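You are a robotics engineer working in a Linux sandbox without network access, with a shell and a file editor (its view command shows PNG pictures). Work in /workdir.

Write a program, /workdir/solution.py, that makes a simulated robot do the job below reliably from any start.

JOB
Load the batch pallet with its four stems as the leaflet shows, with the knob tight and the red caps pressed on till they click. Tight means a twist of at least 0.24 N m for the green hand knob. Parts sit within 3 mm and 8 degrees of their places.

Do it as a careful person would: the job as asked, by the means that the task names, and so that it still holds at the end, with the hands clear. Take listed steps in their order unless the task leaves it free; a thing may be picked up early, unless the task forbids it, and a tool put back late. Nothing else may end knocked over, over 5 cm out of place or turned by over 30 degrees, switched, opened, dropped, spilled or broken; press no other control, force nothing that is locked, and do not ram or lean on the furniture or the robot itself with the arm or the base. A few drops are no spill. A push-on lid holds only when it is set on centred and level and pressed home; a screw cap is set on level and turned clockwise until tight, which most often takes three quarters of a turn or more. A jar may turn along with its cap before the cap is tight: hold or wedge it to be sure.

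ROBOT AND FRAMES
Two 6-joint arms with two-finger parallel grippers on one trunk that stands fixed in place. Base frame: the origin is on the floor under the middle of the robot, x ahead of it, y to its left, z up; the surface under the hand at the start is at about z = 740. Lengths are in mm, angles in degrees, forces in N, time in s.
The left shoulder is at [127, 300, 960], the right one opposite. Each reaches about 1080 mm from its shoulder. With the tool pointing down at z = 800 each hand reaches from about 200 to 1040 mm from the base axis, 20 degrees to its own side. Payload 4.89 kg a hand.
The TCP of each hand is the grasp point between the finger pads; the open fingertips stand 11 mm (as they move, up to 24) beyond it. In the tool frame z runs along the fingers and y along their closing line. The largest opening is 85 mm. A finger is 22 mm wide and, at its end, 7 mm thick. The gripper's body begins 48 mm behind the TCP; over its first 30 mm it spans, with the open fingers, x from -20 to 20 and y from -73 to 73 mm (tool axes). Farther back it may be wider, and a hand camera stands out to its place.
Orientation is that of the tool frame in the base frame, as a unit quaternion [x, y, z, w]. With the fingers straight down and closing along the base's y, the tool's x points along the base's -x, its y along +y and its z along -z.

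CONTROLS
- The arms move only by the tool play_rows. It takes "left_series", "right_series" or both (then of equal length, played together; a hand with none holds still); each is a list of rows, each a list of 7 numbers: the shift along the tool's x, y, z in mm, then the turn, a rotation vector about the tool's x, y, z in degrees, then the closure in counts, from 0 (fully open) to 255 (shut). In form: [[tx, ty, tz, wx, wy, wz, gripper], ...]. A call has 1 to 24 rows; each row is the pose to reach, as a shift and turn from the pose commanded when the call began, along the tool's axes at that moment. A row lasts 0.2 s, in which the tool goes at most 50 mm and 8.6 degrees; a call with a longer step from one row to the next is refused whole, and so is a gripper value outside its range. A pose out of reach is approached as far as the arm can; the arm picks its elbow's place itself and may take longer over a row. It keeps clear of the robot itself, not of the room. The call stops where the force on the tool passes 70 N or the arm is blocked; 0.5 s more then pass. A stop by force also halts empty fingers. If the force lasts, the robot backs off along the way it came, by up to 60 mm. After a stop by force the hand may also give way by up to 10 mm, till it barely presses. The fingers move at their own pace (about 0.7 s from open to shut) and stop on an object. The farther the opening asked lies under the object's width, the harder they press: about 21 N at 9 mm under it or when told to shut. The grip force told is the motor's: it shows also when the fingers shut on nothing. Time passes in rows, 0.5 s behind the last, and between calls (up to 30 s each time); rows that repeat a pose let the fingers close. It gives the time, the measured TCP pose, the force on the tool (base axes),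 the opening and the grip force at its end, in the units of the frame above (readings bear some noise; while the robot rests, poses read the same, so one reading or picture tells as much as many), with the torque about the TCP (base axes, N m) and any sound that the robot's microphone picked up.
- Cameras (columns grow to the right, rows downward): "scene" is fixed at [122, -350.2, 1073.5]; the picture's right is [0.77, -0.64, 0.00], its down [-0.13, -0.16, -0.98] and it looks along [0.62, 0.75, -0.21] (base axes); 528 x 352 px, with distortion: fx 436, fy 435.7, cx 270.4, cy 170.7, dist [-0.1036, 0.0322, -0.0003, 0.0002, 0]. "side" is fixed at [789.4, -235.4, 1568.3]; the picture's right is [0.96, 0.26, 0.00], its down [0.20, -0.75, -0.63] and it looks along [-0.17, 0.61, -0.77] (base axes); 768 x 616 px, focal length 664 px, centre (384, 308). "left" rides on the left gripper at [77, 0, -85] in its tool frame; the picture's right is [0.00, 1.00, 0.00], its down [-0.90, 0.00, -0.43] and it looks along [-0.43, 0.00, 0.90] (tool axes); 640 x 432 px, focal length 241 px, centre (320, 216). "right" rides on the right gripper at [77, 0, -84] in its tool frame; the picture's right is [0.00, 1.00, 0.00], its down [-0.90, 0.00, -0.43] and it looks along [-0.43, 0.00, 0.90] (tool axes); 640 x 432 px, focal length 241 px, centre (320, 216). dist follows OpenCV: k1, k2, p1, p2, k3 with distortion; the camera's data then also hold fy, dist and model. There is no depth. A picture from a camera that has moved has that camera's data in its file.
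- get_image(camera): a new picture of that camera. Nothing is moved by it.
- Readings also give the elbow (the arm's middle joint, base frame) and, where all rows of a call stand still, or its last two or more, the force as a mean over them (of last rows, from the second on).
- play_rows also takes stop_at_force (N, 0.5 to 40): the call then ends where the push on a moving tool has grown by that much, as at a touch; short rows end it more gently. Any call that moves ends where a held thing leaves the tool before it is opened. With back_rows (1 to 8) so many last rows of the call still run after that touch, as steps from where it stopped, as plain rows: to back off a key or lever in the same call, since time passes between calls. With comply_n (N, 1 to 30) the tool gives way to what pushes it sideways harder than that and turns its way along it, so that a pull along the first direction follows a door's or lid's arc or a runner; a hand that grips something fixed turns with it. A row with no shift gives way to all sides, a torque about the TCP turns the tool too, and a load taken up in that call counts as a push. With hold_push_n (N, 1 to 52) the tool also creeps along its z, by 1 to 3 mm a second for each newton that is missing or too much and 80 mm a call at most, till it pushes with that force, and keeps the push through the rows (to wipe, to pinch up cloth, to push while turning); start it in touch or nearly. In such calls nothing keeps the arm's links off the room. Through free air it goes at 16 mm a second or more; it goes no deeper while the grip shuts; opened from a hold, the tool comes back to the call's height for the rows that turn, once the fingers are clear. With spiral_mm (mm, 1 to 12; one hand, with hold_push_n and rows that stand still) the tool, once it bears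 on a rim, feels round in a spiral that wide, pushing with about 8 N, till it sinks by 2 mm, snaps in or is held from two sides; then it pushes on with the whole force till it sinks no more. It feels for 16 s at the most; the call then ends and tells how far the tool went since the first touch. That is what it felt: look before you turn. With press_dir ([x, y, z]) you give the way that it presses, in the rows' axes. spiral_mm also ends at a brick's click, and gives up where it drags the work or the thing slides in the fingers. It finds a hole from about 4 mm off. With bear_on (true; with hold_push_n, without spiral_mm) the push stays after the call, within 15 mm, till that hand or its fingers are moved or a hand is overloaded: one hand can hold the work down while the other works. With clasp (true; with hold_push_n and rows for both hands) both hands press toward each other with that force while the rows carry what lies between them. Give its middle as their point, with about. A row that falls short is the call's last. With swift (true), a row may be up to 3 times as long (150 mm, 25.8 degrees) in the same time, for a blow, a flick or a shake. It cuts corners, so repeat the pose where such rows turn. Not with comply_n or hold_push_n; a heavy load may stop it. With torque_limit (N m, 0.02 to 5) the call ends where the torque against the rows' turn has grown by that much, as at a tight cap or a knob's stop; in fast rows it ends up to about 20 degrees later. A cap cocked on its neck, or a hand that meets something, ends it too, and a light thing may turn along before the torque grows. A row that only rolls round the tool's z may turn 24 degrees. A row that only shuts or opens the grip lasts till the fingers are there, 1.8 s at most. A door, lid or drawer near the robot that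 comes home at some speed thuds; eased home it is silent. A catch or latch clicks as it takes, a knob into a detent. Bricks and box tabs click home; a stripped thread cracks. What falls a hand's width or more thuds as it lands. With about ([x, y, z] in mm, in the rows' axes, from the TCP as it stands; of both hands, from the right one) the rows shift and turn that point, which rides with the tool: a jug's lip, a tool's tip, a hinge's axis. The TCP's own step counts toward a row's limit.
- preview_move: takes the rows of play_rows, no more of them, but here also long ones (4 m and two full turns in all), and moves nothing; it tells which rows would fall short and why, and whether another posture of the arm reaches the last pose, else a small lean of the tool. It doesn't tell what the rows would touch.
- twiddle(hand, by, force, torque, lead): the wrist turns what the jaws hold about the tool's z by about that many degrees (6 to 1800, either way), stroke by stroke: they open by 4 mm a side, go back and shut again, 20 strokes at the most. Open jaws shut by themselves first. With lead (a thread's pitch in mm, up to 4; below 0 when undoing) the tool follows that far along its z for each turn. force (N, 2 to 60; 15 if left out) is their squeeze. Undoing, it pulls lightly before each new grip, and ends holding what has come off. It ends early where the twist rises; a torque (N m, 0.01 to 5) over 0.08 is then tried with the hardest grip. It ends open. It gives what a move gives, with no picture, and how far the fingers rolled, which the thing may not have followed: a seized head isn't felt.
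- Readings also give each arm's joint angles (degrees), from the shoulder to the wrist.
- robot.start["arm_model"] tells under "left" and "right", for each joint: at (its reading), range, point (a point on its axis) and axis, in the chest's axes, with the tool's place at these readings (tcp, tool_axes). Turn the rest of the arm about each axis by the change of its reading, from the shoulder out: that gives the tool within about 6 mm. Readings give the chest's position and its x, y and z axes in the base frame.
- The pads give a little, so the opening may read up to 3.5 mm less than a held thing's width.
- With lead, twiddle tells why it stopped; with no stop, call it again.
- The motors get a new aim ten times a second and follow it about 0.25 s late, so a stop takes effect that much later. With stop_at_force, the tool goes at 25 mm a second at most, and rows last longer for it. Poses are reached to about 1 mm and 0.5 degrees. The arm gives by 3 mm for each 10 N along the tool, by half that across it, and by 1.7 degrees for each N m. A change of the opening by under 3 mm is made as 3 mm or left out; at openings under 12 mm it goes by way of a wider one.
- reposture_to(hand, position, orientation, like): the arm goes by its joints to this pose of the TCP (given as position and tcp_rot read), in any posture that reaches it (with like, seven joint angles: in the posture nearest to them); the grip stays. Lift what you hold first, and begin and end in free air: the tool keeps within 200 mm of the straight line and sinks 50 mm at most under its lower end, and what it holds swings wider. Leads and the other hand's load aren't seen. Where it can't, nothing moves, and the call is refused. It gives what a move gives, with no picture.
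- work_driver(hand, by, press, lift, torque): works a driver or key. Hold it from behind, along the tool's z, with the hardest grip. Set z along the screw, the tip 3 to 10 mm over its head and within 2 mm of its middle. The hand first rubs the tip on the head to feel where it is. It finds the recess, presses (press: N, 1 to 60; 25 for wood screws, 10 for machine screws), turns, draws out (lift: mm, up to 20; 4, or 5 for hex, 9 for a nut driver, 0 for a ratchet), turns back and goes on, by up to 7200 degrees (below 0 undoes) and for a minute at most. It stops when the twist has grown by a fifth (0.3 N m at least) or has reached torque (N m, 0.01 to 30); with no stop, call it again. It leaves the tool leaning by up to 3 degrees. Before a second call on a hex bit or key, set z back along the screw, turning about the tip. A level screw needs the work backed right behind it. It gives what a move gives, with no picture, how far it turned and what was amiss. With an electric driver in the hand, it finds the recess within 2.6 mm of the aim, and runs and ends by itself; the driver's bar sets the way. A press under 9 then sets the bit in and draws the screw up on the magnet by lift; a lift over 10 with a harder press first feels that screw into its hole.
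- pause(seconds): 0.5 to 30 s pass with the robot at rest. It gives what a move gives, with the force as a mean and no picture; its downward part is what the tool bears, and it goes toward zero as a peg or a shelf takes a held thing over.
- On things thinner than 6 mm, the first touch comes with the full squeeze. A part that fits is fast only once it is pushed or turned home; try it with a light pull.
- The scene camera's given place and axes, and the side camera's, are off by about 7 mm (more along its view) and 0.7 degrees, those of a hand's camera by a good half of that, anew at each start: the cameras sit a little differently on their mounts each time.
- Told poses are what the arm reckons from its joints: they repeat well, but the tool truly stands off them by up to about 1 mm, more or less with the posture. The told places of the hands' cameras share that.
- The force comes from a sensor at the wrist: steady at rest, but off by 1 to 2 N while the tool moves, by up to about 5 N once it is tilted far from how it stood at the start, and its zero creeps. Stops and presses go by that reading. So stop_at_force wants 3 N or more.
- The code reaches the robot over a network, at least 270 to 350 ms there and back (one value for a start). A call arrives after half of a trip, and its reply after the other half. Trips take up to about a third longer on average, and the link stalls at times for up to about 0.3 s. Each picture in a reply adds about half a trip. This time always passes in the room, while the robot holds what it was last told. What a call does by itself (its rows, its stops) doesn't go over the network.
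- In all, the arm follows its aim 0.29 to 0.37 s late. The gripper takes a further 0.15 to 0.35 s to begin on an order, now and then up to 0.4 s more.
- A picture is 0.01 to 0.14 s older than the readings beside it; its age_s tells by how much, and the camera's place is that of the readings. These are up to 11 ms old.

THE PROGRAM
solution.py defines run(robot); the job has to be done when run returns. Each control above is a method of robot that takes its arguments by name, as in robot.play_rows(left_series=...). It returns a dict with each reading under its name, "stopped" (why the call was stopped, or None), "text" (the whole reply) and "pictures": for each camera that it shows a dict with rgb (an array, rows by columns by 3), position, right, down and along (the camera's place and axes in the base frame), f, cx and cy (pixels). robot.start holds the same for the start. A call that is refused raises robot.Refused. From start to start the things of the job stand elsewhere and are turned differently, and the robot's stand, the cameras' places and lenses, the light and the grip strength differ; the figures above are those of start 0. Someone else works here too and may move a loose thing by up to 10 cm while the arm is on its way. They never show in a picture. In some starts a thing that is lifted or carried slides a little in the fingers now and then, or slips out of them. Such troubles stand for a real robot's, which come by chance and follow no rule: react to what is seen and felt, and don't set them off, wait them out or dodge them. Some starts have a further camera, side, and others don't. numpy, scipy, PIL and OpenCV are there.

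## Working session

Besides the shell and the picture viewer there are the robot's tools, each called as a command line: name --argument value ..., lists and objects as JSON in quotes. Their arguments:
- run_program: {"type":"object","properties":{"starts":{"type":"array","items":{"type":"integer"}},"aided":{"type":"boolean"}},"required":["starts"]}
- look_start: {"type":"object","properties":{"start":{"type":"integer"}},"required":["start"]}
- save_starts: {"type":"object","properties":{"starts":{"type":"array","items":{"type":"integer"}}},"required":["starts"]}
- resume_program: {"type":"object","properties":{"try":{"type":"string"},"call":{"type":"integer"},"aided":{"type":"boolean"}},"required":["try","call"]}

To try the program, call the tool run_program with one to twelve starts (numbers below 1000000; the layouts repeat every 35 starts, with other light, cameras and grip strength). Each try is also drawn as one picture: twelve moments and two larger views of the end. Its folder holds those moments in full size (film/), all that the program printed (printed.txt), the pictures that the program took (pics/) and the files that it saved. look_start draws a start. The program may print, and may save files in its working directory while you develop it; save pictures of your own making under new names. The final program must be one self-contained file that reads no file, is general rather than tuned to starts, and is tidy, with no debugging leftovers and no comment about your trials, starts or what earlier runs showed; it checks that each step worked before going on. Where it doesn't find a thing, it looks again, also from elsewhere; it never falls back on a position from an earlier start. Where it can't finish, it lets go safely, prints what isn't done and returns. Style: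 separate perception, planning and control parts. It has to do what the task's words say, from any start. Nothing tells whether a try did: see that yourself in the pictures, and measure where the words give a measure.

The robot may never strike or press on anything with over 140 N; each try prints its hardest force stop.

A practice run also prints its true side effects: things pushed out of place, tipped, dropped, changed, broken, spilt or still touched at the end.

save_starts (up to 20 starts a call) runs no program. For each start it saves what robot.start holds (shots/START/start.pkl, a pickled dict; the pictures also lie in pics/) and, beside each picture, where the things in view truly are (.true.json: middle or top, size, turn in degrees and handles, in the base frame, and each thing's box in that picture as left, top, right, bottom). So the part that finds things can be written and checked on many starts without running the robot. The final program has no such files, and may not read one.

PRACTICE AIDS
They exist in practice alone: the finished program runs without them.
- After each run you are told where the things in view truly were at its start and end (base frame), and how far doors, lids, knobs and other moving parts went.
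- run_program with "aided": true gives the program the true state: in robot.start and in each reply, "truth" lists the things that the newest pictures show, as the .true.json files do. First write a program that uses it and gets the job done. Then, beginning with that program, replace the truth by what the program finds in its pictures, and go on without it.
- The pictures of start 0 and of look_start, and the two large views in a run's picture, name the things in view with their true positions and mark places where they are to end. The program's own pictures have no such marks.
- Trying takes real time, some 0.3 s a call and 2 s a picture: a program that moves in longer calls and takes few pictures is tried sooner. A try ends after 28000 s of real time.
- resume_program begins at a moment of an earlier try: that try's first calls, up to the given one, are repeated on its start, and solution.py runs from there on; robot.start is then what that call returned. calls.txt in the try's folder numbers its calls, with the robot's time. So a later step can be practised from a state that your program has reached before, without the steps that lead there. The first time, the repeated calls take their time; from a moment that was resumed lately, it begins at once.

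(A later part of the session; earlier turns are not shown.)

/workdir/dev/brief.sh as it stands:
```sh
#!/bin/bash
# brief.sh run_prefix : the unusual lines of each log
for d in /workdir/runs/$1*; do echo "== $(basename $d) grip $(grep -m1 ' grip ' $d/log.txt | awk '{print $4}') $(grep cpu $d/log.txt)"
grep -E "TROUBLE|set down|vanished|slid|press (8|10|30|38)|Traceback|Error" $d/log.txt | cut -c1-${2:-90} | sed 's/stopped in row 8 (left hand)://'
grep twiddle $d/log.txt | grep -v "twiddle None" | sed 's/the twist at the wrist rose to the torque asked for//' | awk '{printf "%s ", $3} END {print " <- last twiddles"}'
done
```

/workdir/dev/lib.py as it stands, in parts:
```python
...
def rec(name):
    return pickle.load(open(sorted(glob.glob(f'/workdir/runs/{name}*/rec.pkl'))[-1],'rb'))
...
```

run_program --starts '[29,30,31,33,61,63,52,53,54,56,57,58]'

```text
start 29: the program ran to its end; ended at 998 s after 378 calls; force stops 0; side effects: none; picture: runs/032_start29/film.png
truly, at the start (base frame, mm): round batch pallet middle [666.0, 461.0, 780.0], turned -3.0 degrees; blue stem nest middle [479.0, 654.0, 751.0], turned 131.0 degrees; blasted stem middle [579.0, 110.0, 780.0], turned 175.0 degrees; blue stem nest middle [589.0, 672.0, 751.0], turned -124.0 degrees; blasted stem middle [592.0, 233.0, 780.0], turned 22.0 degrees; blue stem nest middle [855.0, 776.0, 751.0], turned 59.0 degrees; blasted stem middle [569.0, 325.0, 780.0], turned 169.0 degrees; blue stem nest middle [530.0, 461.0, 751.0], turned -163.0 degrees; blasted stem middle [811.0, 156.0, 780.0], turned 29.0 degrees; black clamp disc middle [749.0, 626.0, 750.0], turned 158.0 degrees; thick brass washer middle [652.0, 822.0, 744.0], turned 149.0 degrees; yellow batch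 peg middle [713.0, 86.0, 758.0], turned 12.0 degrees; red masking cap middle [443.0, 117.0, 748.0], turned -79.0 degrees; red masking cap middle [496.0, 378.0, 748.0], turned 159.0 degrees; red masking cap middle [451.0, 576.0, 748.0], turned 141.0 degrees; red masking cap middle [545.0, 189.0, 748.0], turned -94.0 degrees
truly, at the end (base frame, mm): round batch pallet middle [666.0, 461.0, 780.0], turned -3.0 degrees; blue stem nest middle [669.0, 516.0, 765.0], turned -93.0 degrees; blasted stem middle [664.0, 406.0, 806.0], turned -94.0 degrees; blue stem nest middle [611.0, 464.0, 765.0], turned 177.0 degrees; blasted stem middle [669.0, 516.0, 806.0], turned 86.0 degrees; blue stem nest middle [663.0, 406.0, 765.0], turned 87.0 degrees; blasted stem middle [721.0, 458.0, 806.0], turned 178.0 degrees; blue stem nest middle [721.0, 458.0, 765.0], turned 178.0 degrees; blasted stem middle [611.0, 464.0, 806.0], turned -4.0 degrees; black clamp disc middle [666.0, 461.0, 788.0], turned 179.0 degrees; thick brass washer middle [666.0, 461.0, 802.0], turned 165.0 degrees; yellow batch peg middle [711.0, 410.0, 766.0], turned 124.0 degrees; red masking cap middle [664.0, 406.0, 842.0], turned -124.0 degrees; red masking cap middle [721.0, 458.0, 842.0], turned -179.0 degrees; red masking cap middle [669.0, 516.0, 842.0], turned 63.0 degrees; red masking cap middle [611.0, 464.0, 842.0], turned -72.0 degrees
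Looking again: the fingers got no proper hold of the nest.
The pallet is loaded.

start 30: the program ran to its end; ended at 861 s after 343 calls; force stops 0; side effects: none; picture: runs/032_start30/film.png
truly, at the start (base frame, mm): round batch pallet middle [698.0, 382.0, 780.0], turned -95.0 degrees; blue stem nest middle [609.0, 586.0, 751.0], turned 119.0 degrees; blasted stem middle [703.0, -10.0, 780.0], turned -4.0 degrees; blue stem nest middle [718.0, 725.0, 751.0], turned -96.0 degrees; blasted stem middle [652.0, 523.0, 780.0], turned 0.0 degrees; blue stem nest middle [430.0, 644.0, 751.0], turned -174.0 degrees; blasted stem middle [566.0, 133.0, 780.0], turned 106.0 degrees; blue stem nest middle [520.0, 418.0, 751.0], turned -92.0 degrees; blasted stem middle [516.0, 345.0, 780.0], turned -13.0 degrees; black clamp disc middle [771.0, 573.0, 750.0], turned -92.0 degrees; thick brass washer middle [842.0, 750.0, 744.0], turned 139.0 degrees; yellow batch peg middle [632.0, 86.0, 758.0], turned -79.0 degrees; red masking cap middle [522.0, 9.0, 748.0], turned -79.0 degrees; red masking cap middle [750.0, 23.0, 748.0], turned 175.0 degrees; red masking cap middle [837.0, 187.0, 748.0], turned -146.0 degrees; red masking cap middle [553.0, 181.0, 748.0], turned -170.0 degrees
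truly, at the end (base frame, mm): round batch pallet middle [698.0, 382.0, 780.0], turned -95.0 degrees; blue stem nest middle [753.0, 378.0, 765.0], turned 175.0 degrees; blasted stem middle [643.0, 387.0, 806.0], turned -5.0 degrees; blue stem nest middle [703.0, 437.0, 765.0], turned -95.0 degrees; blasted stem middle [693.0, 327.0, 806.0], turned 86.0 degrees; blue stem nest middle [643.0, 387.0, 765.0], turned 175.0 degrees; blasted stem middle [703.0, 437.0, 806.0], turned -96.0 degrees; blue stem nest middle [693.0, 327.0, 765.0], turned -95.0 degrees; blasted stem middle [753.0, 378.0, 806.0], turned -6.0 degrees; black clamp disc middle [699.0, 382.0, 788.0], turned -77.0 degrees; thick brass washer middle [698.0, 382.0, 802.0], turned 153.0 degrees; yellow batch peg middle [646.0, 338.0, 766.0], turned -55.0 degrees; red masking cap middle [643.0, 387.0, 842.0], turned -63.0 degrees; red masking cap middle [703.0, 437.0, 842.0], turned -166.0 degrees; red masking cap middle [693.0, 327.0, 842.0], turned -103.0 degrees; red masking cap middle [752.0, 378.0, 842.0], turned 141.0 degrees
The pallet is loaded.

start 31: the program ran to its end; ended at 937 s after 377 calls; force stops 0; side effects: none; picture: runs/032_start31/film.png
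truly, at the start (base frame, mm): round batch pallet middle [705.0, 383.0, 780.0], turned -85.0 degrees; blue stem nest middle [615.0, 737.0, 751.0], turned -127.0 degrees; blasted stem middle [607.0, 137.0, 780.0], turned -134.0 degrees; blue stem nest middle [763.0, 773.0, 751.0], turned 148.0 degrees; blasted stem middle [782.0, 93.0, 780.0], turned 23.0 degrees; blue stem nest middle [538.0, 487.0, 751.0], turned 45.0 degrees; blasted stem middle [548.0, 404.0, 780.0], turned 138.0 degrees; blue stem nest middle [817.0, 663.0, 751.0], turned 93.0 degrees; blasted stem middle [559.0, 233.0, 780.0], turned 91.0 degrees; black clamp disc middle [666.0, 590.0, 750.0], turned -65.0 degrees; thick brass washer middle [862.0, 683.0, 744.0], turned -113.0 degrees; yellow batch peg middle [829.0, 74.0, 758.0], turned 158.0 degrees; red masking cap middle [799.0, 14.0, 748.0], turned -165.0 degrees; red masking cap middle [641.0, 0.0, 748.0], turned -91.0 degrees; red masking cap middle [687.0, 176.0, 748.0], turned 98.0 degrees; red masking cap middle [629.0, 231.0, 748.0], turned -91.0 degrees
truly, at the end (base frame, mm): round batch pallet middle [705.0, 383.0, 780.0], turned -85.0 degrees; blue stem nest middle [700.0, 438.0, 765.0], turned -86.0 degrees; blasted stem middle [700.0, 437.0, 806.0], turned -86.0 degrees; blue stem nest middle [650.0, 378.0, 765.0], turned -175.0 degrees; blasted stem middle [650.0, 378.0, 806.0], turned 4.0 degrees; blue stem nest middle [709.0, 329.0, 765.0], turned 95.0 degrees; blasted stem middle [709.0, 329.0, 806.0], turned -85.0 degrees; blue stem nest middle [759.0, 388.0, 765.0], turned 5.0 degrees; blasted stem middle [760.0, 388.0, 806.0], turned 6.0 degrees; black clamp disc middle [705.0, 383.0, 789.0], turned -36.0 degrees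; thick brass washer middle [705.0, 383.0, 803.0], turned -89.0 degrees; yellow batch peg middle [661.0, 331.0, 766.0], turned -151.0 degrees; red masking cap middle [700.0, 437.0, 842.0], turned -145.0 degrees; red masking cap middle [650.0, 378.0, 842.0], turned -72.0 degrees; red masking cap middle [760.0, 388.0, 843.0], turned 146.0 degrees; red masking cap middle [709.0, 329.0, 843.0], turned -107.0 degrees
Looking again: a part is no longer where it was.
The pallet is loaded.

start 33: the program ran to its end; ended at 986 s after 391 calls; force stops 0; side effects: none; picture: runs/032_start33/film.png
truly, at the start (base frame, mm): round batch pallet middle [483.0, 506.0, 780.0], turned -176.0 degrees; blue stem nest middle [748.0, 470.0, 751.0], turned 3.0 degrees; blasted stem middle [658.0, 547.0, 780.0], turned 111.0 degrees; blue stem nest middle [760.0, 635.0, 751.0], turned 147.0 degrees; blasted stem middle [811.0, 174.0, 780.0], turned 165.0 degrees; blue stem nest middle [604.0, 383.0, 751.0], turned -4.0 degrees; blasted stem middle [402.0, 328.0, 780.0], turned 2.0 degrees; blue stem nest middle [506.0, 742.0, 751.0], turned 127.0 degrees; blasted stem middle [741.0, 398.0, 780.0], turned 106.0 degrees; black clamp disc middle [624.0, 774.0, 750.0], turned 36.0 degrees; thick brass washer middle [573.0, 661.0, 744.0], turned -143.0 degrees; yellow batch peg middle [557.0, 357.0, 758.0], turned -98.0 degrees; red masking cap middle [758.0, 190.0, 748.0], turned 106.0 degrees; red masking cap middle [717.0, 539.0, 748.0], turned -77.0 degrees; red masking cap middle [634.0, 99.0, 748.0], turned -64.0 degrees; red masking cap middle [528.0, 318.0, 748.0], turned 104.0 degrees
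truly, at the end (base frame, mm): round batch pallet middle [482.0, 506.0, 780.0], turned -176.0 degrees; blue stem nest middle [537.0, 509.0, 765.0], turned 4.0 degrees; blasted stem middle [428.0, 502.0, 806.0], turned -176.0 degrees; blue stem nest middle [479.0, 561.0, 765.0], turned -86.0 degrees; blasted stem middle [479.0, 560.0, 806.0], turned -86.0 degrees; blue stem nest middle [428.0, 502.0, 765.0], turned 4.0 degrees; blasted stem middle [487.0, 451.0, 806.0], turned 93.0 degrees; blue stem nest middle [486.0, 451.0, 765.0], turned -86.0 degrees; blasted stem middle [537.0, 510.0, 806.0], turned -177.0 degrees; black clamp disc middle [483.0, 506.0, 788.0], turned 59.0 degrees; thick brass washer middle [482.0, 506.0, 802.0], turned -120.0 degrees; yellow batch peg middle [431.0, 551.0, 766.0], turned -154.0 degrees; red masking cap middle [537.0, 510.0, 842.0], turned 59.0 degrees; red masking cap middle [487.0, 451.0, 842.0], turned -84.0 degrees; red masking cap middle [479.0, 560.0, 842.0], turned -110.0 degrees; red masking cap middle [428.0, 502.0, 842.0], turned 133.0 degrees
Looking again: the fingers got no proper hold of the nest.
The pallet is loaded.

start 61: the program ran to its end; ended at 919 s after 351 calls; force stops 0; side effects: none; picture: runs/032_start61/film.png
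truly, at the start (base frame, mm): round batch pallet middle [602.0, 452.0, 780.0], turned -91.0 degrees; blue stem nest middle [360.0, 595.0, 751.0], turned -42.0 degrees; blasted stem middle [362.0, 264.0, 780.0], turned 107.0 degrees; blue stem nest middle [767.0, 802.0, 751.0], turned 99.0 degrees; blasted stem middle [751.0, 174.0, 780.0], turned 57.0 degrees; blue stem nest middle [416.0, 334.0, 751.0], turned 128.0 degrees; blasted stem middle [604.0, 60.0, 780.0], turned 136.0 degrees; blue stem nest middle [530.0, 738.0, 751.0], turned -142.0 degrees; blasted stem middle [488.0, 287.0, 780.0], turned -65.0 degrees; black clamp disc middle [626.0, 636.0, 750.0], turned -61.0 degrees; thick brass washer middle [556.0, 830.0, 744.0], turned 100.0 degrees; yellow batch peg middle [520.0, 177.0, 758.0], turned -27.0 degrees; red masking cap middle [527.0, 217.0, 748.0], turned -169.0 degrees; red masking cap middle [549.0, 316.0, 748.0], turned -130.0 degrees; red masking cap middle [459.0, 67.0, 748.0], turned -126.0 degrees; red masking cap middle [400.0, 117.0, 748.0], turned -52.0 degrees
truly, at the end (base frame, mm): round batch pallet middle [602.0, 452.0, 780.0], turned -91.0 degrees; blue stem nest middle [657.0, 451.0, 765.0], turned -1.0 degrees; blasted stem middle [657.0, 451.0, 806.0], turned -180.0 degrees; blue stem nest middle [547.0, 453.0, 765.0], turned -1.0 degrees; blasted stem middle [603.0, 507.0, 806.0], turned 87.0 degrees; blue stem nest middle [601.0, 397.0, 765.0], turned -91.0 degrees; blasted stem middle [547.0, 453.0, 806.0], turned 179.0 degrees; blue stem nest middle [603.0, 507.0, 765.0], turned -92.0 degrees; blasted stem middle [601.0, 397.0, 806.0], turned 88.0 degrees; black clamp disc middle [602.0, 452.0, 789.0], turned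 -42.0 degrees; thick brass washer middle [602.0, 452.0, 803.0], turned 118.0 degrees; yellow batch peg middle [552.0, 405.0, 766.0], turned 1.0 degrees; red masking cap middle [657.0, 451.0, 843.0], turned 155.0 degrees; red masking cap middle [601.0, 397.0, 843.0], turned -106.0 degrees; red masking cap middle [548.0, 453.0, 842.0], turned -104.0 degrees; red masking cap middle [603.0, 507.0, 842.0], turned -34.0 degrees
The pallet is loaded.

start 63: the program ran to its end; ended at 1520 s after 578 calls; force stops 0; side effects: none; picture: runs/032_start63/film.png
truly, at the start (base frame, mm): round batch pallet middle [468.0, 308.0, 780.0], turned 62.0 degrees; blue stem nest middle [596.0, 541.0, 751.0], turned -161.0 degrees; blasted stem middle [648.0, 466.0, 780.0], turned 67.0 degrees; blue stem nest middle [846.0, 645.0, 751.0], turned 148.0 degrees; blasted stem middle [807.0, 71.0, 780.0], turned 4.0 degrees; blue stem nest middle [759.0, 637.0, 751.0], turned -160.0 degrees; blasted stem middle [604.0, 21.0, 780.0], turned -7.0 degrees; blue stem nest middle [705.0, 437.0, 751.0], turned -118.0 degrees; blasted stem middle [566.0, 126.0, 780.0], turned 28.0 degrees; black clamp disc middle [548.0, 766.0, 750.0], turned -135.0 degrees; thick brass washer middle [497.0, 460.0, 744.0], turned -100.0 degrees; yellow batch peg middle [626.0, 185.0, 758.0], turned 73.0 degrees; red masking cap middle [534.0, 608.0, 748.0], turned 87.0 degrees; red masking cap middle [670.0, -9.0, 748.0], turned 104.0 degrees; red masking cap middle [524.0, 66.0, 748.0], turned 113.0 degrees; red masking cap middle [619.0, 255.0, 748.0], turned -15.0 degrees
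truly, at the end (base frame, mm): round batch pallet middle [468.0, 308.0, 780.0], turned 62.0 degrees; blue stem nest middle [494.0, 356.0, 765.0], turned -118.0 degrees; blasted stem middle [494.0, 356.0, 806.0], turned 61.0 degrees; blue stem nest middle [442.0, 259.0, 765.0], turned -118.0 degrees; blasted stem middle [442.0, 260.0, 806.0], turned 62.0 degrees; blue stem nest middle [419.0, 334.0, 765.0], turned 152.0 degrees; blasted stem middle [420.0, 334.0, 806.0], turned -28.0 degrees; blue stem nest middle [516.0, 282.0, 765.0], turned -28.0 degrees; blasted stem middle [516.0, 282.0, 806.0], turned -28.0 degrees; black clamp disc middle [468.0, 308.0, 788.0], turned -140.0 degrees; thick brass washer middle [468.0, 308.0, 802.0], turned -107.0 degrees; yellow batch peg middle [533.0, 328.0, 766.0], turned 75.0 degrees; red masking cap middle [442.0, 260.0, 842.0], turned 102.0 degrees; red masking cap middle [516.0, 282.0, 842.0], turned 57.0 degrees; red masking cap middle [420.0, 334.0, 842.0], turned 141.0 degrees; red masking cap middle [494.0, 356.0, 842.0], turned 11.0 degrees
Looking again: the fingers met something on the way to the nest.
Looking again: the part slipped out of the fingers.
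Looking again: the part slipped out of the fingers.
Looking again: the stem didn't go into its seat.
The pallet is loaded.

start 52: the program ran to its end; ended at 981 s after 380 calls; force stops 0; side effects: none; picture: runs/032_start52/film.png
truly, at the start (base frame, mm): round batch pallet middle [655.0, 404.0, 780.0], turned -97.0 degrees; blue stem nest middle [665.0, 619.0, 751.0], turned 120.0 degrees; blasted stem middle [720.0, 78.0, 780.0], turned 158.0 degrees; blue stem nest middle [585.0, 586.0, 751.0], turned -90.0 degrees; blasted stem middle [523.0, 376.0, 780.0], turned 144.0 degrees; blue stem nest middle [601.0, 704.0, 751.0], turned 174.0 degrees; blasted stem middle [559.0, 117.0, 780.0], turned 31.0 degrees; blue stem nest middle [727.0, 676.0, 751.0], turned 141.0 degrees; blasted stem middle [597.0, 192.0, 780.0], turned -145.0 degrees; black clamp disc middle [843.0, 771.0, 750.0], turned -143.0 degrees; thick brass washer middle [548.0, 653.0, 744.0], turned -105.0 degrees; yellow batch peg middle [608.0, 254.0, 758.0], turned -48.0 degrees; red masking cap middle [770.0, 127.0, 748.0], turned -143.0 degrees; red masking cap middle [388.0, 64.0, 748.0], turned 40.0 degrees; red masking cap middle [567.0, 249.0, 748.0], turned -86.0 degrees; red masking cap middle [406.0, 319.0, 748.0], turned 153.0 degrees
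truly, at the end (base frame, mm): round batch pallet middle [655.0, 404.0, 780.0], turned -97.0 degrees; blue stem nest middle [710.0, 398.0, 765.0], turned 174.0 degrees; blasted stem middle [601.0, 411.0, 806.0], turned 173.0 degrees; blue stem nest middle [648.0, 349.0, 765.0], turned -97.0 degrees; blasted stem middle [648.0, 350.0, 806.0], turned -97.0 degrees; blue stem nest middle [662.0, 459.0, 765.0], turned -97.0 degrees; blasted stem middle [662.0, 459.0, 806.0], turned 83.0 degrees; blue stem nest middle [601.0, 411.0, 765.0], turned 173.0 degrees; blasted stem middle [709.0, 398.0, 806.0], turned 174.0 degrees; black clamp disc middle [655.0, 404.0, 788.0], turned -125.0 degrees; thick brass washer middle [655.0, 404.0, 802.0], turned -97.0 degrees; yellow batch peg middle [601.0, 362.0, 766.0], turned -24.0 degrees; red masking cap middle [662.0, 459.0, 842.0], turned -120.0 degrees; red masking cap middle [601.0, 411.0, 842.0], turned 32.0 degrees; red masking cap middle [648.0, 350.0, 842.0], turned -68.0 degrees; red masking cap middle [709.0, 398.0, 842.0], turned 171.0 degrees
Looking again: the fingers got no proper hold of the nest.
The pallet is loaded.

start 53: the program ran to its end; ended at 935 s after 378 calls; force stops 0; side effects: none; picture: runs/032_start53/film.png
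truly, at the start (base frame, mm): round batch pallet middle [530.0, 414.0, 780.0], turned -175.0 degrees; blue stem nest middle [539.0, 269.0, 751.0], turned 12.0 degrees; blasted stem middle [616.0, 135.0, 780.0], turned 22.0 degrees; blue stem nest middle [707.0, 639.0, 751.0], turned -50.0 degrees; blasted stem middle [776.0, 380.0, 780.0], turned -93.0 degrees; blue stem nest middle [554.0, 758.0, 751.0], turned 96.0 degrees; blasted stem middle [563.0, 158.0, 780.0], turned 103.0 degrees; blue stem nest middle [636.0, 690.0, 751.0], turned 74.0 degrees; blasted stem middle [681.0, 311.0, 780.0], turned -125.0 degrees; black clamp disc middle [695.0, 416.0, 750.0], turned -81.0 degrees; thick brass washer middle [729.0, 532.0, 744.0], turned 81.0 degrees; yellow batch peg middle [723.0, 23.0, 758.0], turned -128.0 degrees; red masking cap middle [776.0, 73.0, 748.0], turned -52.0 degrees; red masking cap middle [603.0, 282.0, 748.0], turned -29.0 degrees; red masking cap middle [843.0, 112.0, 748.0], turned 51.0 degrees; red masking cap middle [484.0, 213.0, 748.0], turned -56.0 degrees
truly, at the end (base frame, mm): round batch pallet middle [530.0, 414.0, 780.0], turned -175.0 degrees; blue stem nest middle [475.0, 409.0, 765.0], turned 4.0 degrees; blasted stem middle [525.0, 469.0, 806.0], turned 95.0 degrees; blue stem nest middle [534.0, 359.0, 765.0], turned 95.0 degrees; blasted stem middle [534.0, 359.0, 806.0], turned -84.0 degrees; blue stem nest middle [525.0, 469.0, 765.0], turned 95.0 degrees; blasted stem middle [585.0, 419.0, 806.0], turned -176.0 degrees; blue stem nest middle [585.0, 419.0, 765.0], turned 4.0 degrees; blasted stem middle [475.0, 409.0, 806.0], turned -177.0 degrees; black clamp disc middle [530.0, 414.0, 788.0], turned -51.0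 degrees; thick brass washer middle [530.0, 414.0, 802.0], turned 100.0 degrees; yellow batch peg middle [477.0, 458.0, 766.0], turned 177.0 degrees; red masking cap middle [584.0, 419.0, 842.0], turned -103.0 degrees; red masking cap middle [475.0, 409.0, 842.0], turned -61.0 degrees; red masking cap middle [525.0, 469.0, 842.0], turned 72.0 degrees; red masking cap middle [534.0, 359.0, 842.0], turned -46.0 degrees
Looking again: the fingers got no proper hold of the nest.
The pallet is loaded.

start 54: the program ran to its end; ended at 1005 s after 398 calls; force stops 0; side effects: none; picture: runs/032_start54/film.png
truly, at the start (base frame, mm): round batch pallet middle [778.0, 393.0, 780.0], turned -79.0 degrees; blue stem nest middle [618.0, 522.0, 751.0], turned 88.0 degrees; blasted stem middle [697.0, 106.0, 780.0], turned -101.0 degrees; blue stem nest middle [611.0, 349.0, 751.0], turned 117.0 degrees; blasted stem middle [624.0, 284.0, 780.0], turned 54.0 degrees; blue stem nest middle [836.0, 699.0, 751.0], turned -23.0 degrees; blasted stem middle [531.0, 111.0, 780.0], turned 106.0 degrees; blue stem nest middle [560.0, 704.0, 751.0], turned 39.0 degrees; blasted stem middle [650.0, 203.0, 780.0], turned 142.0 degrees; black clamp disc middle [765.0, 560.0, 750.0], turned -98.0 degrees; thick brass washer middle [669.0, 627.0, 744.0], turned -161.0 degrees; yellow batch peg middle [738.0, 249.0, 758.0], turned 101.0 degrees; red masking cap middle [826.0, 105.0, 748.0], turned -3.0 degrees; red masking cap middle [551.0, 41.0, 748.0], turned -98.0 degrees; red masking cap middle [674.0, 7.0, 748.0], turned 150.0 degrees; red masking cap middle [677.0, 253.0, 748.0], turned -130.0 degrees
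truly, at the end (base frame, mm): round batch pallet middle [778.0, 393.0, 780.0], turned -79.0 degrees; blue stem nest middle [832.0, 403.0, 765.0], turned 11.0 degrees; blasted stem middle [768.0, 447.0, 806.0], turned 101.0 degrees; blue stem nest middle [788.0, 338.0, 765.0], turned 101.0 degrees; blasted stem middle [788.0, 339.0, 806.0], turned -79.0 degrees; blue stem nest middle [768.0, 447.0, 765.0], turned -79.0 degrees; blasted stem middle [723.0, 383.0, 806.0], turned -168.0 degrees; blue stem nest middle [723.0, 382.0, 765.0], turned -169.0 degrees; blasted stem middle [831.0, 403.0, 806.0], turned -169.0 degrees; black clamp disc middle [778.0, 392.0, 788.0], turned -137.0 degrees; thick brass washer middle [777.0, 393.0, 802.0], turned 159.0 degrees; yellow batch peg middle [739.0, 336.0, 766.0], turned 157.0 degrees; red masking cap middle [831.0, 403.0, 842.0], turned 8.0 degrees; red masking cap middle [724.0, 383.0, 842.0], turned -85.0 degrees; red masking cap middle [768.0, 447.0, 842.0], turned 162.0 degrees; red masking cap middle [788.0, 339.0, 842.0], turned 177.0 degrees
The pallet is loaded.

start 56: the program ran to its end; ended at 900 s after 345 calls; force stops 0; side effects: none; picture: runs/032_start56/film.png
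truly, at the start (base frame, mm): round batch pallet middle [685.0, 391.0, 780.0], turned -78.0 degrees; blue stem nest middle [675.0, 619.0, 751.0], turned -87.0 degrees; blasted stem middle [533.0, 160.0, 780.0], turned 4.0 degrees; blue stem nest middle [442.0, 649.0, 751.0], turned -82.0 degrees; blasted stem middle [454.0, 286.0, 780.0], turned 114.0 degrees; blue stem nest middle [687.0, 540.0, 751.0], turned 149.0 degrees; blasted stem middle [421.0, 31.0, 780.0], turned 103.0 degrees; blue stem nest middle [471.0, 547.0, 751.0], turned -105.0 degrees; blasted stem middle [618.0, 178.0, 780.0], turned 106.0 degrees; black clamp disc middle [471.0, 379.0, 750.0], turned -99.0 degrees; thick brass washer middle [741.0, 577.0, 744.0], turned 64.0 degrees; yellow batch peg middle [559.0, 237.0, 758.0], turned 168.0 degrees; red masking cap middle [571.0, 41.0, 748.0], turned 128.0 degrees; red masking cap middle [657.0, -9.0, 748.0], turned -118.0 degrees; red masking cap middle [508.0, 260.0, 748.0], turned 61.0 degrees; red masking cap middle [408.0, 167.0, 748.0], turned 82.0 degrees
truly, at the end (base frame, mm): round batch pallet middle [685.0, 391.0, 780.0], turned -78.0 degrees; blue stem nest middle [739.0, 403.0, 765.0], turned -168.0 degrees; blasted stem middle [674.0, 444.0, 806.0], turned -77.0 degrees; blue stem nest middle [631.0, 379.0, 765.0], turned -168.0 degrees; blasted stem middle [739.0, 402.0, 806.0], turned -167.0 degrees; blue stem nest middle [697.0, 337.0, 765.0], turned 102.0 degrees; blasted stem middle [632.0, 379.0, 806.0], turned -169.0 degrees; blue stem nest middle [674.0, 445.0, 765.0], turned 102.0 degrees; blasted stem middle [697.0, 337.0, 806.0], turned 101.0 degrees; black clamp disc middle [686.0, 391.0, 788.0], turned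 -136.0 degrees; thick brass washer middle [685.0, 391.0, 802.0], turned 25.0 degrees; yellow batch peg middle [648.0, 334.0, 766.0], turned -150.0 degrees; red masking cap middle [674.0, 444.0, 842.0], turned 128.0 degrees; red masking cap middle [632.0, 379.0, 842.0], turned -93.0 degrees; red masking cap middle [697.0, 337.0, 842.0], turned 56.0 degrees; red masking cap middle [739.0, 402.0, 842.0], turned 76.0 degrees
The pallet is loaded.

start 57: the program ran to its end; ended at 935 s after 372 calls; force stops 0; side effects: none; picture: runs/032_start57/film.png
truly, at the start (base frame, mm): round batch pallet middle [471.0, 397.0, 780.0], turned -2.0 degrees; blue stem nest middle [615.0, 688.0, 751.0], turned -16.0 degrees; blasted stem middle [644.0, 413.0, 780.0], turned 155.0 degrees; blue stem nest middle [678.0, 663.0, 751.0], turned 152.0 degrees; blasted stem middle [705.0, 350.0, 780.0], turned -180.0 degrees; blue stem nest middle [309.0, 545.0, 751.0], turned -142.0 degrees; blasted stem middle [494.0, 132.0, 780.0], turned -118.0 degrees; blue stem nest middle [493.0, 559.0, 751.0], turned 73.0 degrees; blasted stem middle [754.0, 118.0, 780.0], turned -12.0 degrees; black clamp disc middle [697.0, 570.0, 750.0], turned -92.0 degrees; thick brass washer middle [683.0, 792.0, 744.0], turned -65.0 degrees; yellow batch peg middle [689.0, 313.0, 758.0], turned -15.0 degrees; red masking cap middle [674.0, 474.0, 748.0], turned 19.0 degrees; red masking cap middle [570.0, 223.0, 748.0], turned -79.0 degrees; red masking cap middle [402.0, 270.0, 748.0], turned -75.0 degrees; red masking cap middle [710.0, 90.0, 748.0], turned 21.0 degrees
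truly, at the end (base frame, mm): round batch pallet middle [471.0, 397.0, 780.0], turned -2.0 degrees; blue stem nest middle [415.0, 399.0, 765.0], turned -2.0 degrees; blasted stem middle [525.0, 394.0, 806.0], turned 178.0 degrees; blue stem nest middle [468.0, 342.0, 765.0], turned -92.0 degrees; blasted stem middle [473.0, 452.0, 806.0], turned -94.0 degrees; blue stem nest middle [473.0, 452.0, 765.0], turned -93.0 degrees; blasted stem middle [416.0, 398.0, 806.0], turned 177.0 degrees; blue stem nest middle [525.0, 395.0, 765.0], turned -2.0 degrees; blasted stem middle [468.0, 342.0, 806.0], turned 89.0 degrees; black clamp disc middle [471.0, 397.0, 789.0], turned -69.0 degrees; thick brass washer middle [471.0, 396.0, 803.0], turned -47.0 degrees; yellow batch peg middle [517.0, 347.0, 766.0], turned 103.0 degrees; red masking cap middle [416.0, 398.0, 842.0], turned 39.0 degrees; red masking cap middle [472.0, 452.0, 842.0], turned -74.0 degrees; red masking cap middle [525.0, 394.0, 843.0], turned -58.0 degrees; red masking cap middle [468.0, 342.0, 842.0], turned 53.0 degrees
Looking again: the fingers got no proper hold of the knob.
The pallet is loaded.

start 58: the program ran to its end; ended at 867 s after 350 calls; force stops 0; side effects: none; picture: runs/032_start58/film.png
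truly, at the start (base frame, mm): round batch pallet middle [631.0, 414.0, 780.0], turned 115.0 degrees; blue stem nest middle [415.0, 520.0, 751.0], turned 112.0 degrees; blasted stem middle [514.0, 144.0, 780.0], turned 89.0 degrees; blue stem nest middle [444.0, 352.0, 751.0], turned 157.0 degrees; blasted stem middle [709.0, 115.0, 780.0], turned 109.0 degrees; blue stem nest middle [411.0, 759.0, 751.0], turned 91.0 degrees; blasted stem middle [445.0, 462.0, 780.0], turned -101.0 degrees; blue stem nest middle [603.0, 717.0, 751.0], turned -135.0 degrees; blasted stem middle [637.0, -1.0, 780.0], turned -50.0 degrees; black clamp disc middle [630.0, 614.0, 750.0], turned -112.0 degrees; thick brass washer middle [733.0, 719.0, 744.0], turned 167.0 degrees; yellow batch peg middle [460.0, 48.0, 758.0], turned 169.0 degrees; red masking cap middle [551.0, -7.0, 748.0], turned 52.0 degrees; red masking cap middle [371.0, 361.0, 748.0], turned 130.0 degrees; red masking cap middle [566.0, 261.0, 748.0], turned 52.0 degrees; red masking cap middle [339.0, 295.0, 748.0], turned -77.0 degrees
truly, at the end (base frame, mm): round batch pallet middle [631.0, 414.0, 780.0], turned 115.0 degrees; blue stem nest middle [581.0, 391.0, 765.0], turned -155.0 degrees; blasted stem middle [581.0, 391.0, 806.0], turned 24.0 degrees; blue stem nest middle [608.0, 464.0, 765.0], turned 115.0 degrees; blasted stem middle [655.0, 364.0, 806.0], turned 114.0 degrees; blue stem nest middle [681.0, 437.0, 765.0], turned 25.0 degrees; blasted stem middle [608.0, 464.0, 806.0], turned 116.0 degrees; blue stem nest middle [655.0, 364.0, 765.0], turned 115.0 degrees; blasted stem middle [681.0, 437.0, 806.0], turned 25.0 degrees; black clamp disc middle [631.0, 414.0, 789.0], turned -138.0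 degrees; thick brass washer middle [631.0, 414.0, 803.0], turned 142.0 degrees; yellow batch peg middle [654.0, 478.0, 766.0], turned 45.0 degrees; red masking cap middle [681.0, 437.0, 842.0], turned 107.0 degrees; red masking cap middle [581.0, 391.0, 842.0], turned 124.0 degrees; red masking cap middle [608.0, 464.0, 842.0], turned 74.0 degrees; red masking cap middle [655.0, 364.0, 843.0], turned -47.0 degrees
The pallet is loaded.
```

```bash
cd /workdir; dev/brief.sh 032
```

```text
== 032_start29 grip 40.9 [378] cpu 112.2
[60] TROUBLE the fingers got no proper hold of the nest
[134] press 8  it sank and bears again, or is held from two s
[365] press 8  it sank and bears again, or is held from two s
130.0 0.00  <- last twiddles
== 032_start30 grip 22.8 [343] cpu 41.4
[50] press 8  it sank and bears again, or is held from two si
140.0 0.00  <- last twiddles
== 032_start31 grip 26.2 [377] cpu 48.4
[100] press 8  it sank and bears again, or is held from two s
[256]    vanished cap [628.5 230.0 748.7] 0.01/59
[256] TROUBLE a part is no longer where it was
[294] press 8 None None [709.1 330.3 863.4] [2.6, -2.0, 8.8]
36.0 1.00  <- last twiddles
== 032_start33 grip 40.5 [391] cpu 55.6
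[70] press 8  it sank and bears again, or is held from two si
[80] TROUBLE the fingers got no proper hold of the nest
[307] press 8  it sank and bears again, or is held from two s
[379] press 10 None None [430.4 550.2 792.4] [1.4, -2.9, 9.2]
121.0 0.00  <- last twiddles
== 032_start52 grip 37.6 [380] cpu 52.0
[76] TROUBLE the fingers got no proper hold of the nest
[295] press 8  it sank and bears again, or is held from two s
[349] press 8  it sank and bears again, or is held from two s
95.0 0.00  <- last twiddles
== 032_start53 grip 43.1 [378] cpu 53.9
[68] press 8  it sank and bears again, or is held from two si
[93] TROUBLE the fingers got no proper hold of the nest
[133] press 8  it sank and bears again, or is held from two s
98.0 0.00  <- last twiddles
== 032_start54 grip 30.3 [398] cpu 53.8
[95] set down [520.0 499.9 740.2] 0.00
[249] set down [520.0 499.9 740.5] 0.00
141.0 0.00  <- last twiddles
== 032_start56 grip 42.2 [345] cpu 46.1
[298] press 8  it sank and bears again, or is held from two s
96.0 0.00  <- last twiddles
== 032_start57 grip 21.8 [372] cpu 51.6
[218] TROUBLE the fingers got no proper hold of the knob
39.0 20.0  <- last twiddles
== 032_start58 grip 35.7 [350] cpu 45.7
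[100] press 8  it sank and bears again, or is held from two s
26.0 0.00  <- last twiddles
== 032_start61 grip 37.5 [351] cpu 46.8
[283] press 8  it sank and bears again, or is held from two s
[319] press 8  it sank and bears again, or is held from two s
25.0 6.0  <- last twiddles
== 032_start63 grip 27.0 [578] cpu 168.3
[51] press 8 None None [493.1 355.8 789.5] [7.6, -10.3, 4.6]
[61] TROUBLE the fingers met something on the way to the nest
[102] press 8  it sank and bears again, or is held from two s
[132] set down [680.1 340.0 740.2] 0.00
[159] TROUBLE the part slipped out of the fingers
[206] TROUBLE the part slipped out of the fingers
[271] TROUBLE the stem didn't go into its seat
[277] set down [460.1 140.0 740.3] 0.00
[340] set down [460.1 140.0 740.3] 0.00
[343]    slid 0.69/167 [-1.95 -0.25 -3.1 0.09 -16.2 0.70]
[534] set down [640.1 340.0 739.7] 0.00
151.0 151.0 0.00  <- last twiddles
```

```bash
cd /workdir; for s in 29 33 52 53 57; do echo == $s; grep -B4 -m1 "TROUBLE" runs/032_start$s/log.txt | cut -c1-150; grep -A14 -m1 "TROUBLE" runs/032_start$s/log.txt | grep -v "sits\|assembly" | tail -n +2| cut -c1-150 | head -6; done; echo == 63;  grep -B3 -m1 "TROUBLE" runs/032_start63/log.txt | cut -c1-150; grep -B12 "TROUBLE the stem" runs/032_start63/log.txt | cut -c1-150
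```

```text
== 29
[54] pick nest [590.5 673.1 751.2] [55.9 [0.00 -0.00]] 41 True
[57]    part nest 1.00/138 [0.08 0.13 0.00 0.00 0.00 -0.24]
[57]    evidence nest [590.4 673.2 751.2] 0.00 1.00/138 1.44
[60] grip 0.00 26.1 [-0.4, -0.1, 0.8]
[60] TROUBLE the fingers got no proper hold of the nest
[77]    evidence nest [512.1 709.7 751.2] 0.00 0.92/281 1.33
[87]    rests nest [511.7 709.5 751.2] 0.00 0.68/776 True
[87]    leans nest [511.8 709.4 752.1] 0.48 0.93/776
[87]    evidence nest [511.8 709.4 752.1] 0.48 0.93/776 1.35
[87] loose [('stem', [812.0, 156.0, 780.0], 0), ('nest', [512.0, 709.0, 752.0], 0)]
[87] pick nest [479.5 654.7 751.2] [-48.7 [-0.00 -0.00]] 41 True
== 33
[74] pick nest [747.6 469.8 751.2] [3.4 [0.00 -0.00]] 41 True
[77]    part nest 1.00/136 [0.03 0.12 0.00 0.00 0.00 0.02]
[77]    evidence nest [747.7 469.9 751.2] 0.00 1.00/136 1.45
[80] grip 0.00 26.1 [-0.1, 0.5, 0.5]
[80] TROUBLE the fingers got no proper hold of the nest
[96]    evidence nest [682.9 471.6 751.2] 0.00 0.97/263 1.37
[105]    rests nest [682.5 471.5 751.2] 0.00 0.96/746 True
[105]    evidence nest [682.5 471.5 751.2] 0.00 0.96/746 1.37
[105] loose [('stem', [402.0, 328.0, 780.0], 0), ('nest', [683.0, 471.0, 751.0], 0)]
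[105] pick nest [682.5 471.5 751.2] [3.5 [0.00 -0.00]] 41 True
[109]    part nest 1.00/133 [0.59 0.05 0.00 0.00 0.00 -0.18]
== 52
[70] pick nest [726.6 675.7 751.2] [-38.3 [-0.00 -0.00]] 41 True
[73]    part nest 0.99/138 [-0.29 0.28 0.00 0.00 0.00 -0.84]
[73]    evidence nest [726.6 675.3 751.2] 0.00 0.99/138 1.38
[76] grip 0.00 24.6 [-0.3, 0.1, 0.8]
[76] TROUBLE the fingers got no proper hold of the nest
[92]    evidence nest [746.8 740.8 751.2] 0.00 0.97/274 1.37
[101]    rests nest [746.6 740.9 751.2] 0.00 0.95/751 True
[101]    evidence nest [746.6 740.9 751.2] 0.00 0.95/751 1.36
[101] loose [('stem', [558.0, 117.0, 780.0], 0), ('nest', [747.0, 741.0, 751.0], 0)]
[101] pick nest [600.3 703.7 751.2] [-6.6 [-0.00 -0.00]] 41 True
[105]    part nest 0.99/138 [0.01 0.20 0.00 0.00 0.00 -0.08]
== 53
[87] pick nest [554.1 758.6 751.2] [95.4 [0.00 0.00]] 41 True
[90]    part nest 1.00/141 [-0.36 -0.03 0.00 0.00 0.00 0.14]
[90]    evidence nest [554.1 758.3 751.2] 0.00 1.00/141 1.46
[93] grip 0.00 27.4 [-0.1, 0.2, 0.5]
[93] TROUBLE the fingers got no proper hold of the nest
[110]    evidence nest [536.3 683.0 751.2] 0.00 0.96/285 1.33
[120]    rests nest [536.3 683.3 751.2] 0.00 0.98/784 True
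[120]    evidence nest [536.3 683.3 751.2] 0.00 0.98/784 1.39
[120] loose [('stem', [617.0, 136.0, 780.0], 0), ('nest', [536.0, 683.0, 751.0], 0)]
[120] pick nest [536.3 683.3 751.2] [94.4 [0.00 0.00]] 41 True
[123]    part nest 1.00/141 [-0.11 -0.14 0.00 0.00 0.00 0.22]
== 57
[212] pick knob [538.5 635.5 751.6] [15.1 [0.00 -0.00]] 49 True
[215]    part knob 0.83/132 [0.14 0.19 0.00 0.00 0.00 0.02]
[215]    evidence knob [538.6 635.7 751.6] 0.00 0.83/132 1.29
[218] grip 0.00 16.6 [0.2, 0.7, 0.3]
[218] TROUBLE the fingers got no proper hold of the knob
[234]    evidence knob [467.9 598.2 751.6] 0.00 0.71/237 1.14
[243]    rests knob [468.3 598.1 751.6] 0.00 0.91/566 True
[243]    evidence knob [468.3 598.1 751.6] 0.00 0.91/566 1.37
== 63
[55] pick nest [704.2 436.8 751.2] [-118.1 [52.9 -28.3]] 41 True
[59]    part nest 1.00/132 [0.03 -0.38 0.00 0.00 0.00 -0.53]
[59]    evidence nest [704.6 436.7 751.2] 0.00 1.00/132 1.43
[61] TROUBLE the fingers met something on the way to the nest
[256]    sits nest 1.00/67 [-0.41 -0.13 -0.35 -0.09 -0.29 -179.8]
[256]    in hand 0.66 0.76/145 [-0.01 0.39 -0.58 0.00 -0.38 -1.72]
[259]    assembly 0.93/487 [-0.27 -0.27 -0.04 0.00 0.00 -0.18]
[259]    sits nest 1.00/62 [-0.63 -0.10 -0.49 -0.09 0.35 179.8]
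[259]    in hand 0.88 0.88/144 [0.00 0.01 0.02 -0.00 0.22 -1.66]
[262] corner [1 1] 7.3 [-0.9, 0.2, 0.1]
[263] height 9.0
[266]    assembly 0.94/488 [-0.01 0.07 -0.12 0.00 0.00 -0.19]
[266]    sits nest 0.99/63 [-0.74 -0.18 -0.68 0.15 -0.12 179.9]
[266]    in hand 0.37 0.69/134 [0.02 -0.67 0.48 -0.00 1.16 0.12]
[269] corner [1 -1] 7.3 [-0.1, -0.8, 1.8]
[270] height 9.3
[271] TROUBLE the stem didn't go into its seat
```

```bash
cd /workdir; sed -n '/^\[205\]/,/^\[345\]/p' runs/032_start63/log.txt | grep -E "pick|insert|corner|height|in hand|TROUBLE|set down|rests|leans|slid|grip" | cut -c1-130; cat > dev/t_63.py <<'E'
exec(open('/workdir/dev/lib.py').read())
log=rec('032_start63')
def im(i): return np.asarray(log[i][2]['pictures']['left']['rgb'])
idx=[i for i,e in enumerate(log) if e[0]=='get_image']
print([i for i in idx if 50<i<90 or 250<i<280])
for i in (59,60,61,62): print(i,log[i][0],log[i][2].get('left_position'),log[i][2].get('left_ft_force'),log[i][2].get('left_ft_torque'),log[i][2].get('stopped'))
a=[i for i in idx if 70<i<80][0]
cv2.imwrite('dev/a.png',np.vstack([np.hstack([im(59),im(a)]),np.hstack([im(259),im(266)])])[...,::-1])
E
python3 dev/t_63.py
```

```text
[205]    in hand 0.79 0.86/143 [0.64 0.06 0.03 -0.00 0.55 -1.09]
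[205] insert stem [63.3 [0.49 -0.25]]
[206] TROUBLE the part slipped out of the fingers
[229]    rests stem [580.6 117.4 747.8] 89.0 0.62/745 True
[229]    leans stem [580.7 117.3 748.5] 89.5 0.71/755
[229] pick stem [647.5 465.2 780.4] [66.9 [0.00 -0.00]] 29 True
[235] grip 12.0 26.7 [-0.5, 0.4, 0.5]
[236]    in hand 0.62 0.68/119 [0.42 -0.09 0.02 -0.00 0.58 1.30]
[236] insert stem [60.5 [0.51 -0.28]]
[239]    in hand 0.72 0.73/120 [-0.01 -0.01 0.02 -0.00 0.20 0.08]
[242] corner [1 -1] 7.5 [-1.4, 0.9, -0.1]
[244] height -0.18
[247] pick stem [604.2 19.6 780.4] [-6.7 [-0.00 -0.00]] 29 True
[253] grip 12.0 26.2 [-0.3, 0.1, 0.4]
[254]    in hand 0.72 0.82/124 [0.59 -0.19 0.01 -0.00 0.39 0.73]
[254] insert stem [-29.1 [-0.19 -0.34]]
[256]    in hand 0.66 0.76/145 [-0.01 0.39 -0.58 0.00 -0.38 -1.72]
[259]    in hand 0.88 0.88/144 [0.00 0.01 0.02 -0.00 0.22 -1.66]
[262] corner [1 1] 7.3 [-0.9, 0.2, 0.1]
[263] height 9.0
[266]    in hand 0.37 0.69/134 [0.02 -0.67 0.48 -0.00 1.16 0.12]
[269] corner [1 -1] 7.3 [-0.1, -0.8, 1.8]
[270] height 9.3
[271] TROUBLE the stem didn't go into its seat
[277] set down [460.1 140.0 740.3] 0.00
[279]    in hand 0.33 0.91/149 [-0.01 0.93 -0.11 0.00 2.1 -6.3]
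[295]    rests stem [460.3 140.3 780.4] 0.00 0.82/706 True
[295] pick stem [460.3 140.3 780.4] [0.31 [0.00 -0.00]] 29 True
[302] grip 12.0 26.9 [-0.3, -0.6, 0.6]
[303]    in hand 0.62 0.88/145 [0.34 0.41 0.01 -0.00 0.61 -1.79]
[303] insert stem [-27.0 [-0.28 -0.54]]
[306]    in hand 0.89 0.92/129 [0.01 -0.05 0.07 -0.00 -0.14 1.41]
[309] corner [1 1] 7.5 [-1.1, 0.2, -0.3]
[311] height 0.09
[314] pick stem [806.3 70.4 780.4] [3.6 [0.00 -0.00]] 29 True
[320] grip 12.0 26.9 [-0.9, -0.6, 0.5]
[321]    in hand 0.58 0.67/141 [0.30 0.22 0.02 0.00 0.72 -1.01]
[321] insert stem [63.4 [0.64 -0.33]]
[324]    in hand 0.76 0.82/124 [-0.01 -0.02 0.01 -0.00 0.41 1.15]
[327] corner [-1 -1] 7.6 [0.5, -2.1, -0.4]
[329] height -0.17
[332] pick stem [580.7 117.3 748.5] [-57.3 [24.9 15.9]] 25 False
[339] grip 11.6 27.1 [-2.1, 0.5, 0.5]
[340]    in hand 0.53 0.61/178 [0.04 -0.40 -0.15 0.00 -0.20 -0.64]
[340] set down [460.1 140.0 740.3] 0.00
[343]    in hand 0.15 0.30/185 [0.03 0.14 -1.23 0.00 -7.1 1.39]
[343]    slid 0.69/167 [-1.95 -0.25 -3.1 0.09 -16.2 0.70]
[359]    rests stem [458.7 139.8 780.4] 0.00 0.79/703 True
[359] pick stem [458.7 139.8 780.4] [99.6 [0.00 0.00]] 29 True
[365] grip 12.0 26.6 [0.0, -0.4, 0.2]
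[366]    in hand 0.65 0.75/142 [0.69 0.01 0.03 0.00 0.34 -1.54]
[366] insert stem [-26.4 [-0.15 -0.30]]
[369]    in hand 0.91 0.93/126 [-0.01 0.05 0.02 -0.00 -0.32 0.94]
[372] corner [-1 -1] 7.4 [-1.6, 0.7, -0.6]
[374] height -0.05
[377] pick disc [548.0 766.0 750.1] [15.6 [0.00 -0.00]] 47 True
[384] grip 30.0 26.6 [-0.2, -1.0, 0.7]
[385]    in hand 0.80 0.80/283 [0.12 -0.02 -0.02 0.00 -0.12 0.01]
[385] insert disc [12.0 [-0.02 0.11]]
[387]    in hand 0.76 0.76/282 [0.14 -0.08 -0.03 -0.00 0.21 0.05]
[390]    in hand 0.76 0.76/282 [0.07 -0.06 -0.03 -0.00 0.15 0.02]
[393] height 0.11
[396] pick washer [496.4 458.9 744.1] [15.1 [0.00 -0.00]] 41 True
[402] grip 23.9 27.1 [-0.3, -1.0, 0.5]
[403]    in hand 0.78 0.80/89 [-0.16 -0.06 -0.06 -0.00 -0.22 0.03]
[403] insert washer [11.8 [-0.05 0.22]]
[405]    in hand 0.80 0.90/89 [0.00 -0.06 -0.43 -0.00 -2.0 0.15]
[408]    in hand 0.82 0.88/90 [0.02 0.00 -0.45 0.00 -1.70 0.10]
[411] height 0.40
[414] pick knob [392.5 495.6 751.6] [15.1 [0.00 -0.00]] 49 True
[420] grip 31.6 26.6 [0.0, -0.8, 0.2]
[421]    in hand 0.94 0.93/135 [0.04 0.02 -0.10 -0.00 0.28 -0.00]
[421] insert knob [11.8 [0.06 -0.27]]
[423]    in hand 0.91 0.90/136 [-0.04 -0.03 -0.08 0.00 0.16 0.01]
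[426]    in hand 0.91 0.91/136 [-0.01 -0.02 -0.07 0.00 0.04 0.00]
[428] height 8.0
[459] pick cap [619.0 254.2 748.7] [15.1 [0.00 -0.00]] 34 True
[465] grip 17.2 26.5 [-0.2, -0.3, 0.5]
[466]    in hand 0.98 1.00/42 [0.28 0.01 -0.06 -0.00 -0.42 -0.01]
[466] insert cap [40.6 [-0.27 0.32]]
[469]    in hand 1.00 0.97/40 [0.01 0.05 -0.09 0.00 -0.03 -0.02]
[471] height 0.66
[476] pick cap [524.2 64.4 748.7] [15.1 [0.00 -0.00]] 34 True
[482] grip 16.8 26.8 [0.1, -0.7, 0.2]
[483]    in hand 0.76 0.95/42 [0.56 0.02 -0.02 -0.00 -0.55 -0.01]
[483] insert cap [36.4 [-0.33 0.44]]
[486]    in hand 0.95 0.98/42 [-0.01 -0.02 -0.11 0.00 0.15 0.01]
[488] height 9.2
[493] pick cap [533.7 607.1 748.7] [15.0 [0.00 -0.00]] 34 True
[499] grip 16.8 26.7 [-0.5, -0.7, 0.4]
[500]    in hand 0.93 0.95/42 [0.46 0.01 -0.03 0.00 -0.31 0.00]
[500] insert cap [26.1 [-0.14 0.28]]
[503]    in hand 0.98 0.97/40 [-0.01 0.04 -0.14 0.00 0.69 0.03]
[505] height 0.70
[510] pick cap [669.8 -10.0 748.7] [15.0 [0.00 -0.00]] 34 True
[516] grip 17.2 26.5 [-0.3, -0.7, 0.5]
[517]    in hand 1.00 1.00/42 [0.13 0.02 -0.00 0.00 -0.53 -0.02]
[517] insert cap [-33.1 [0.29 0.44]]
[520]    in hand 0.93 0.92/40 [0.04 0.04 0.16 0.00 -1.76 -0.02]
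[522] height 9.1
[527] pick peg [626.5 184.3 758.0] [15.0 [0.00 -0.00]] 35 True
[533] grip 18.1 26.5 [-0.3, -0.6, 0.7]
[534]    in hand 0.60 0.76/63 [0.64 -0.04 0.03 0.00 0.79 0.01]
[534] set down [640.1 340.0 739.7] 0.00
[536]    in hand 0.82 0.83/63 [0.01 0.02 -0.10 0.00 0.11 0.04]
[552]    rests peg [639.2 338.9 758.0] 0.00 0.60/321 True
[552]    leans peg [639.4 339.2 759.5] 0.59 0.84/328
[552] pick peg [639.4 339.2 759.5] [15.1 [-0.36 0.47]] 35 True
[559] grip 18.1 26.5 [-0.3, -0.3, 0.8]
[560]    in hand 0.72 0.82/62 [-0.20 -0.13 -0.07 0.00 -0.43 0.11]
[560] insert peg [16.5 [-0.12 0.41]]
[562]    in hand 0.80 0.77/60 [0.03 -0.01 -0.19 0.00 -0.31 0.02]
[565]    in hand 0.81 0.74/58 [0.03 0.02 -0.16 0.00 -1.13 0.16]
[567] height 0.72
[55, 59, 66, 68, 70, 73, 75, 77, 80, 82, 84, 86, 254, 256, 259, 266, 273, 275, 277, 279]
59 get_image None None None None
60 play_rows [675.1, 382.8, 798.2] [-0.2, -3.5, -0.1] [0.2, 0.0, 0.2] None
61 play_rows [698.7, 421.4, 778.4] [-0.5, -3.7, -0.6] [0.25, -0.03, 0.19] None
62 play_rows [680.2, 393.2, 790.9] [-0.4, -3.2, -0.9] [0.27, -0.03, 0.16] None
```

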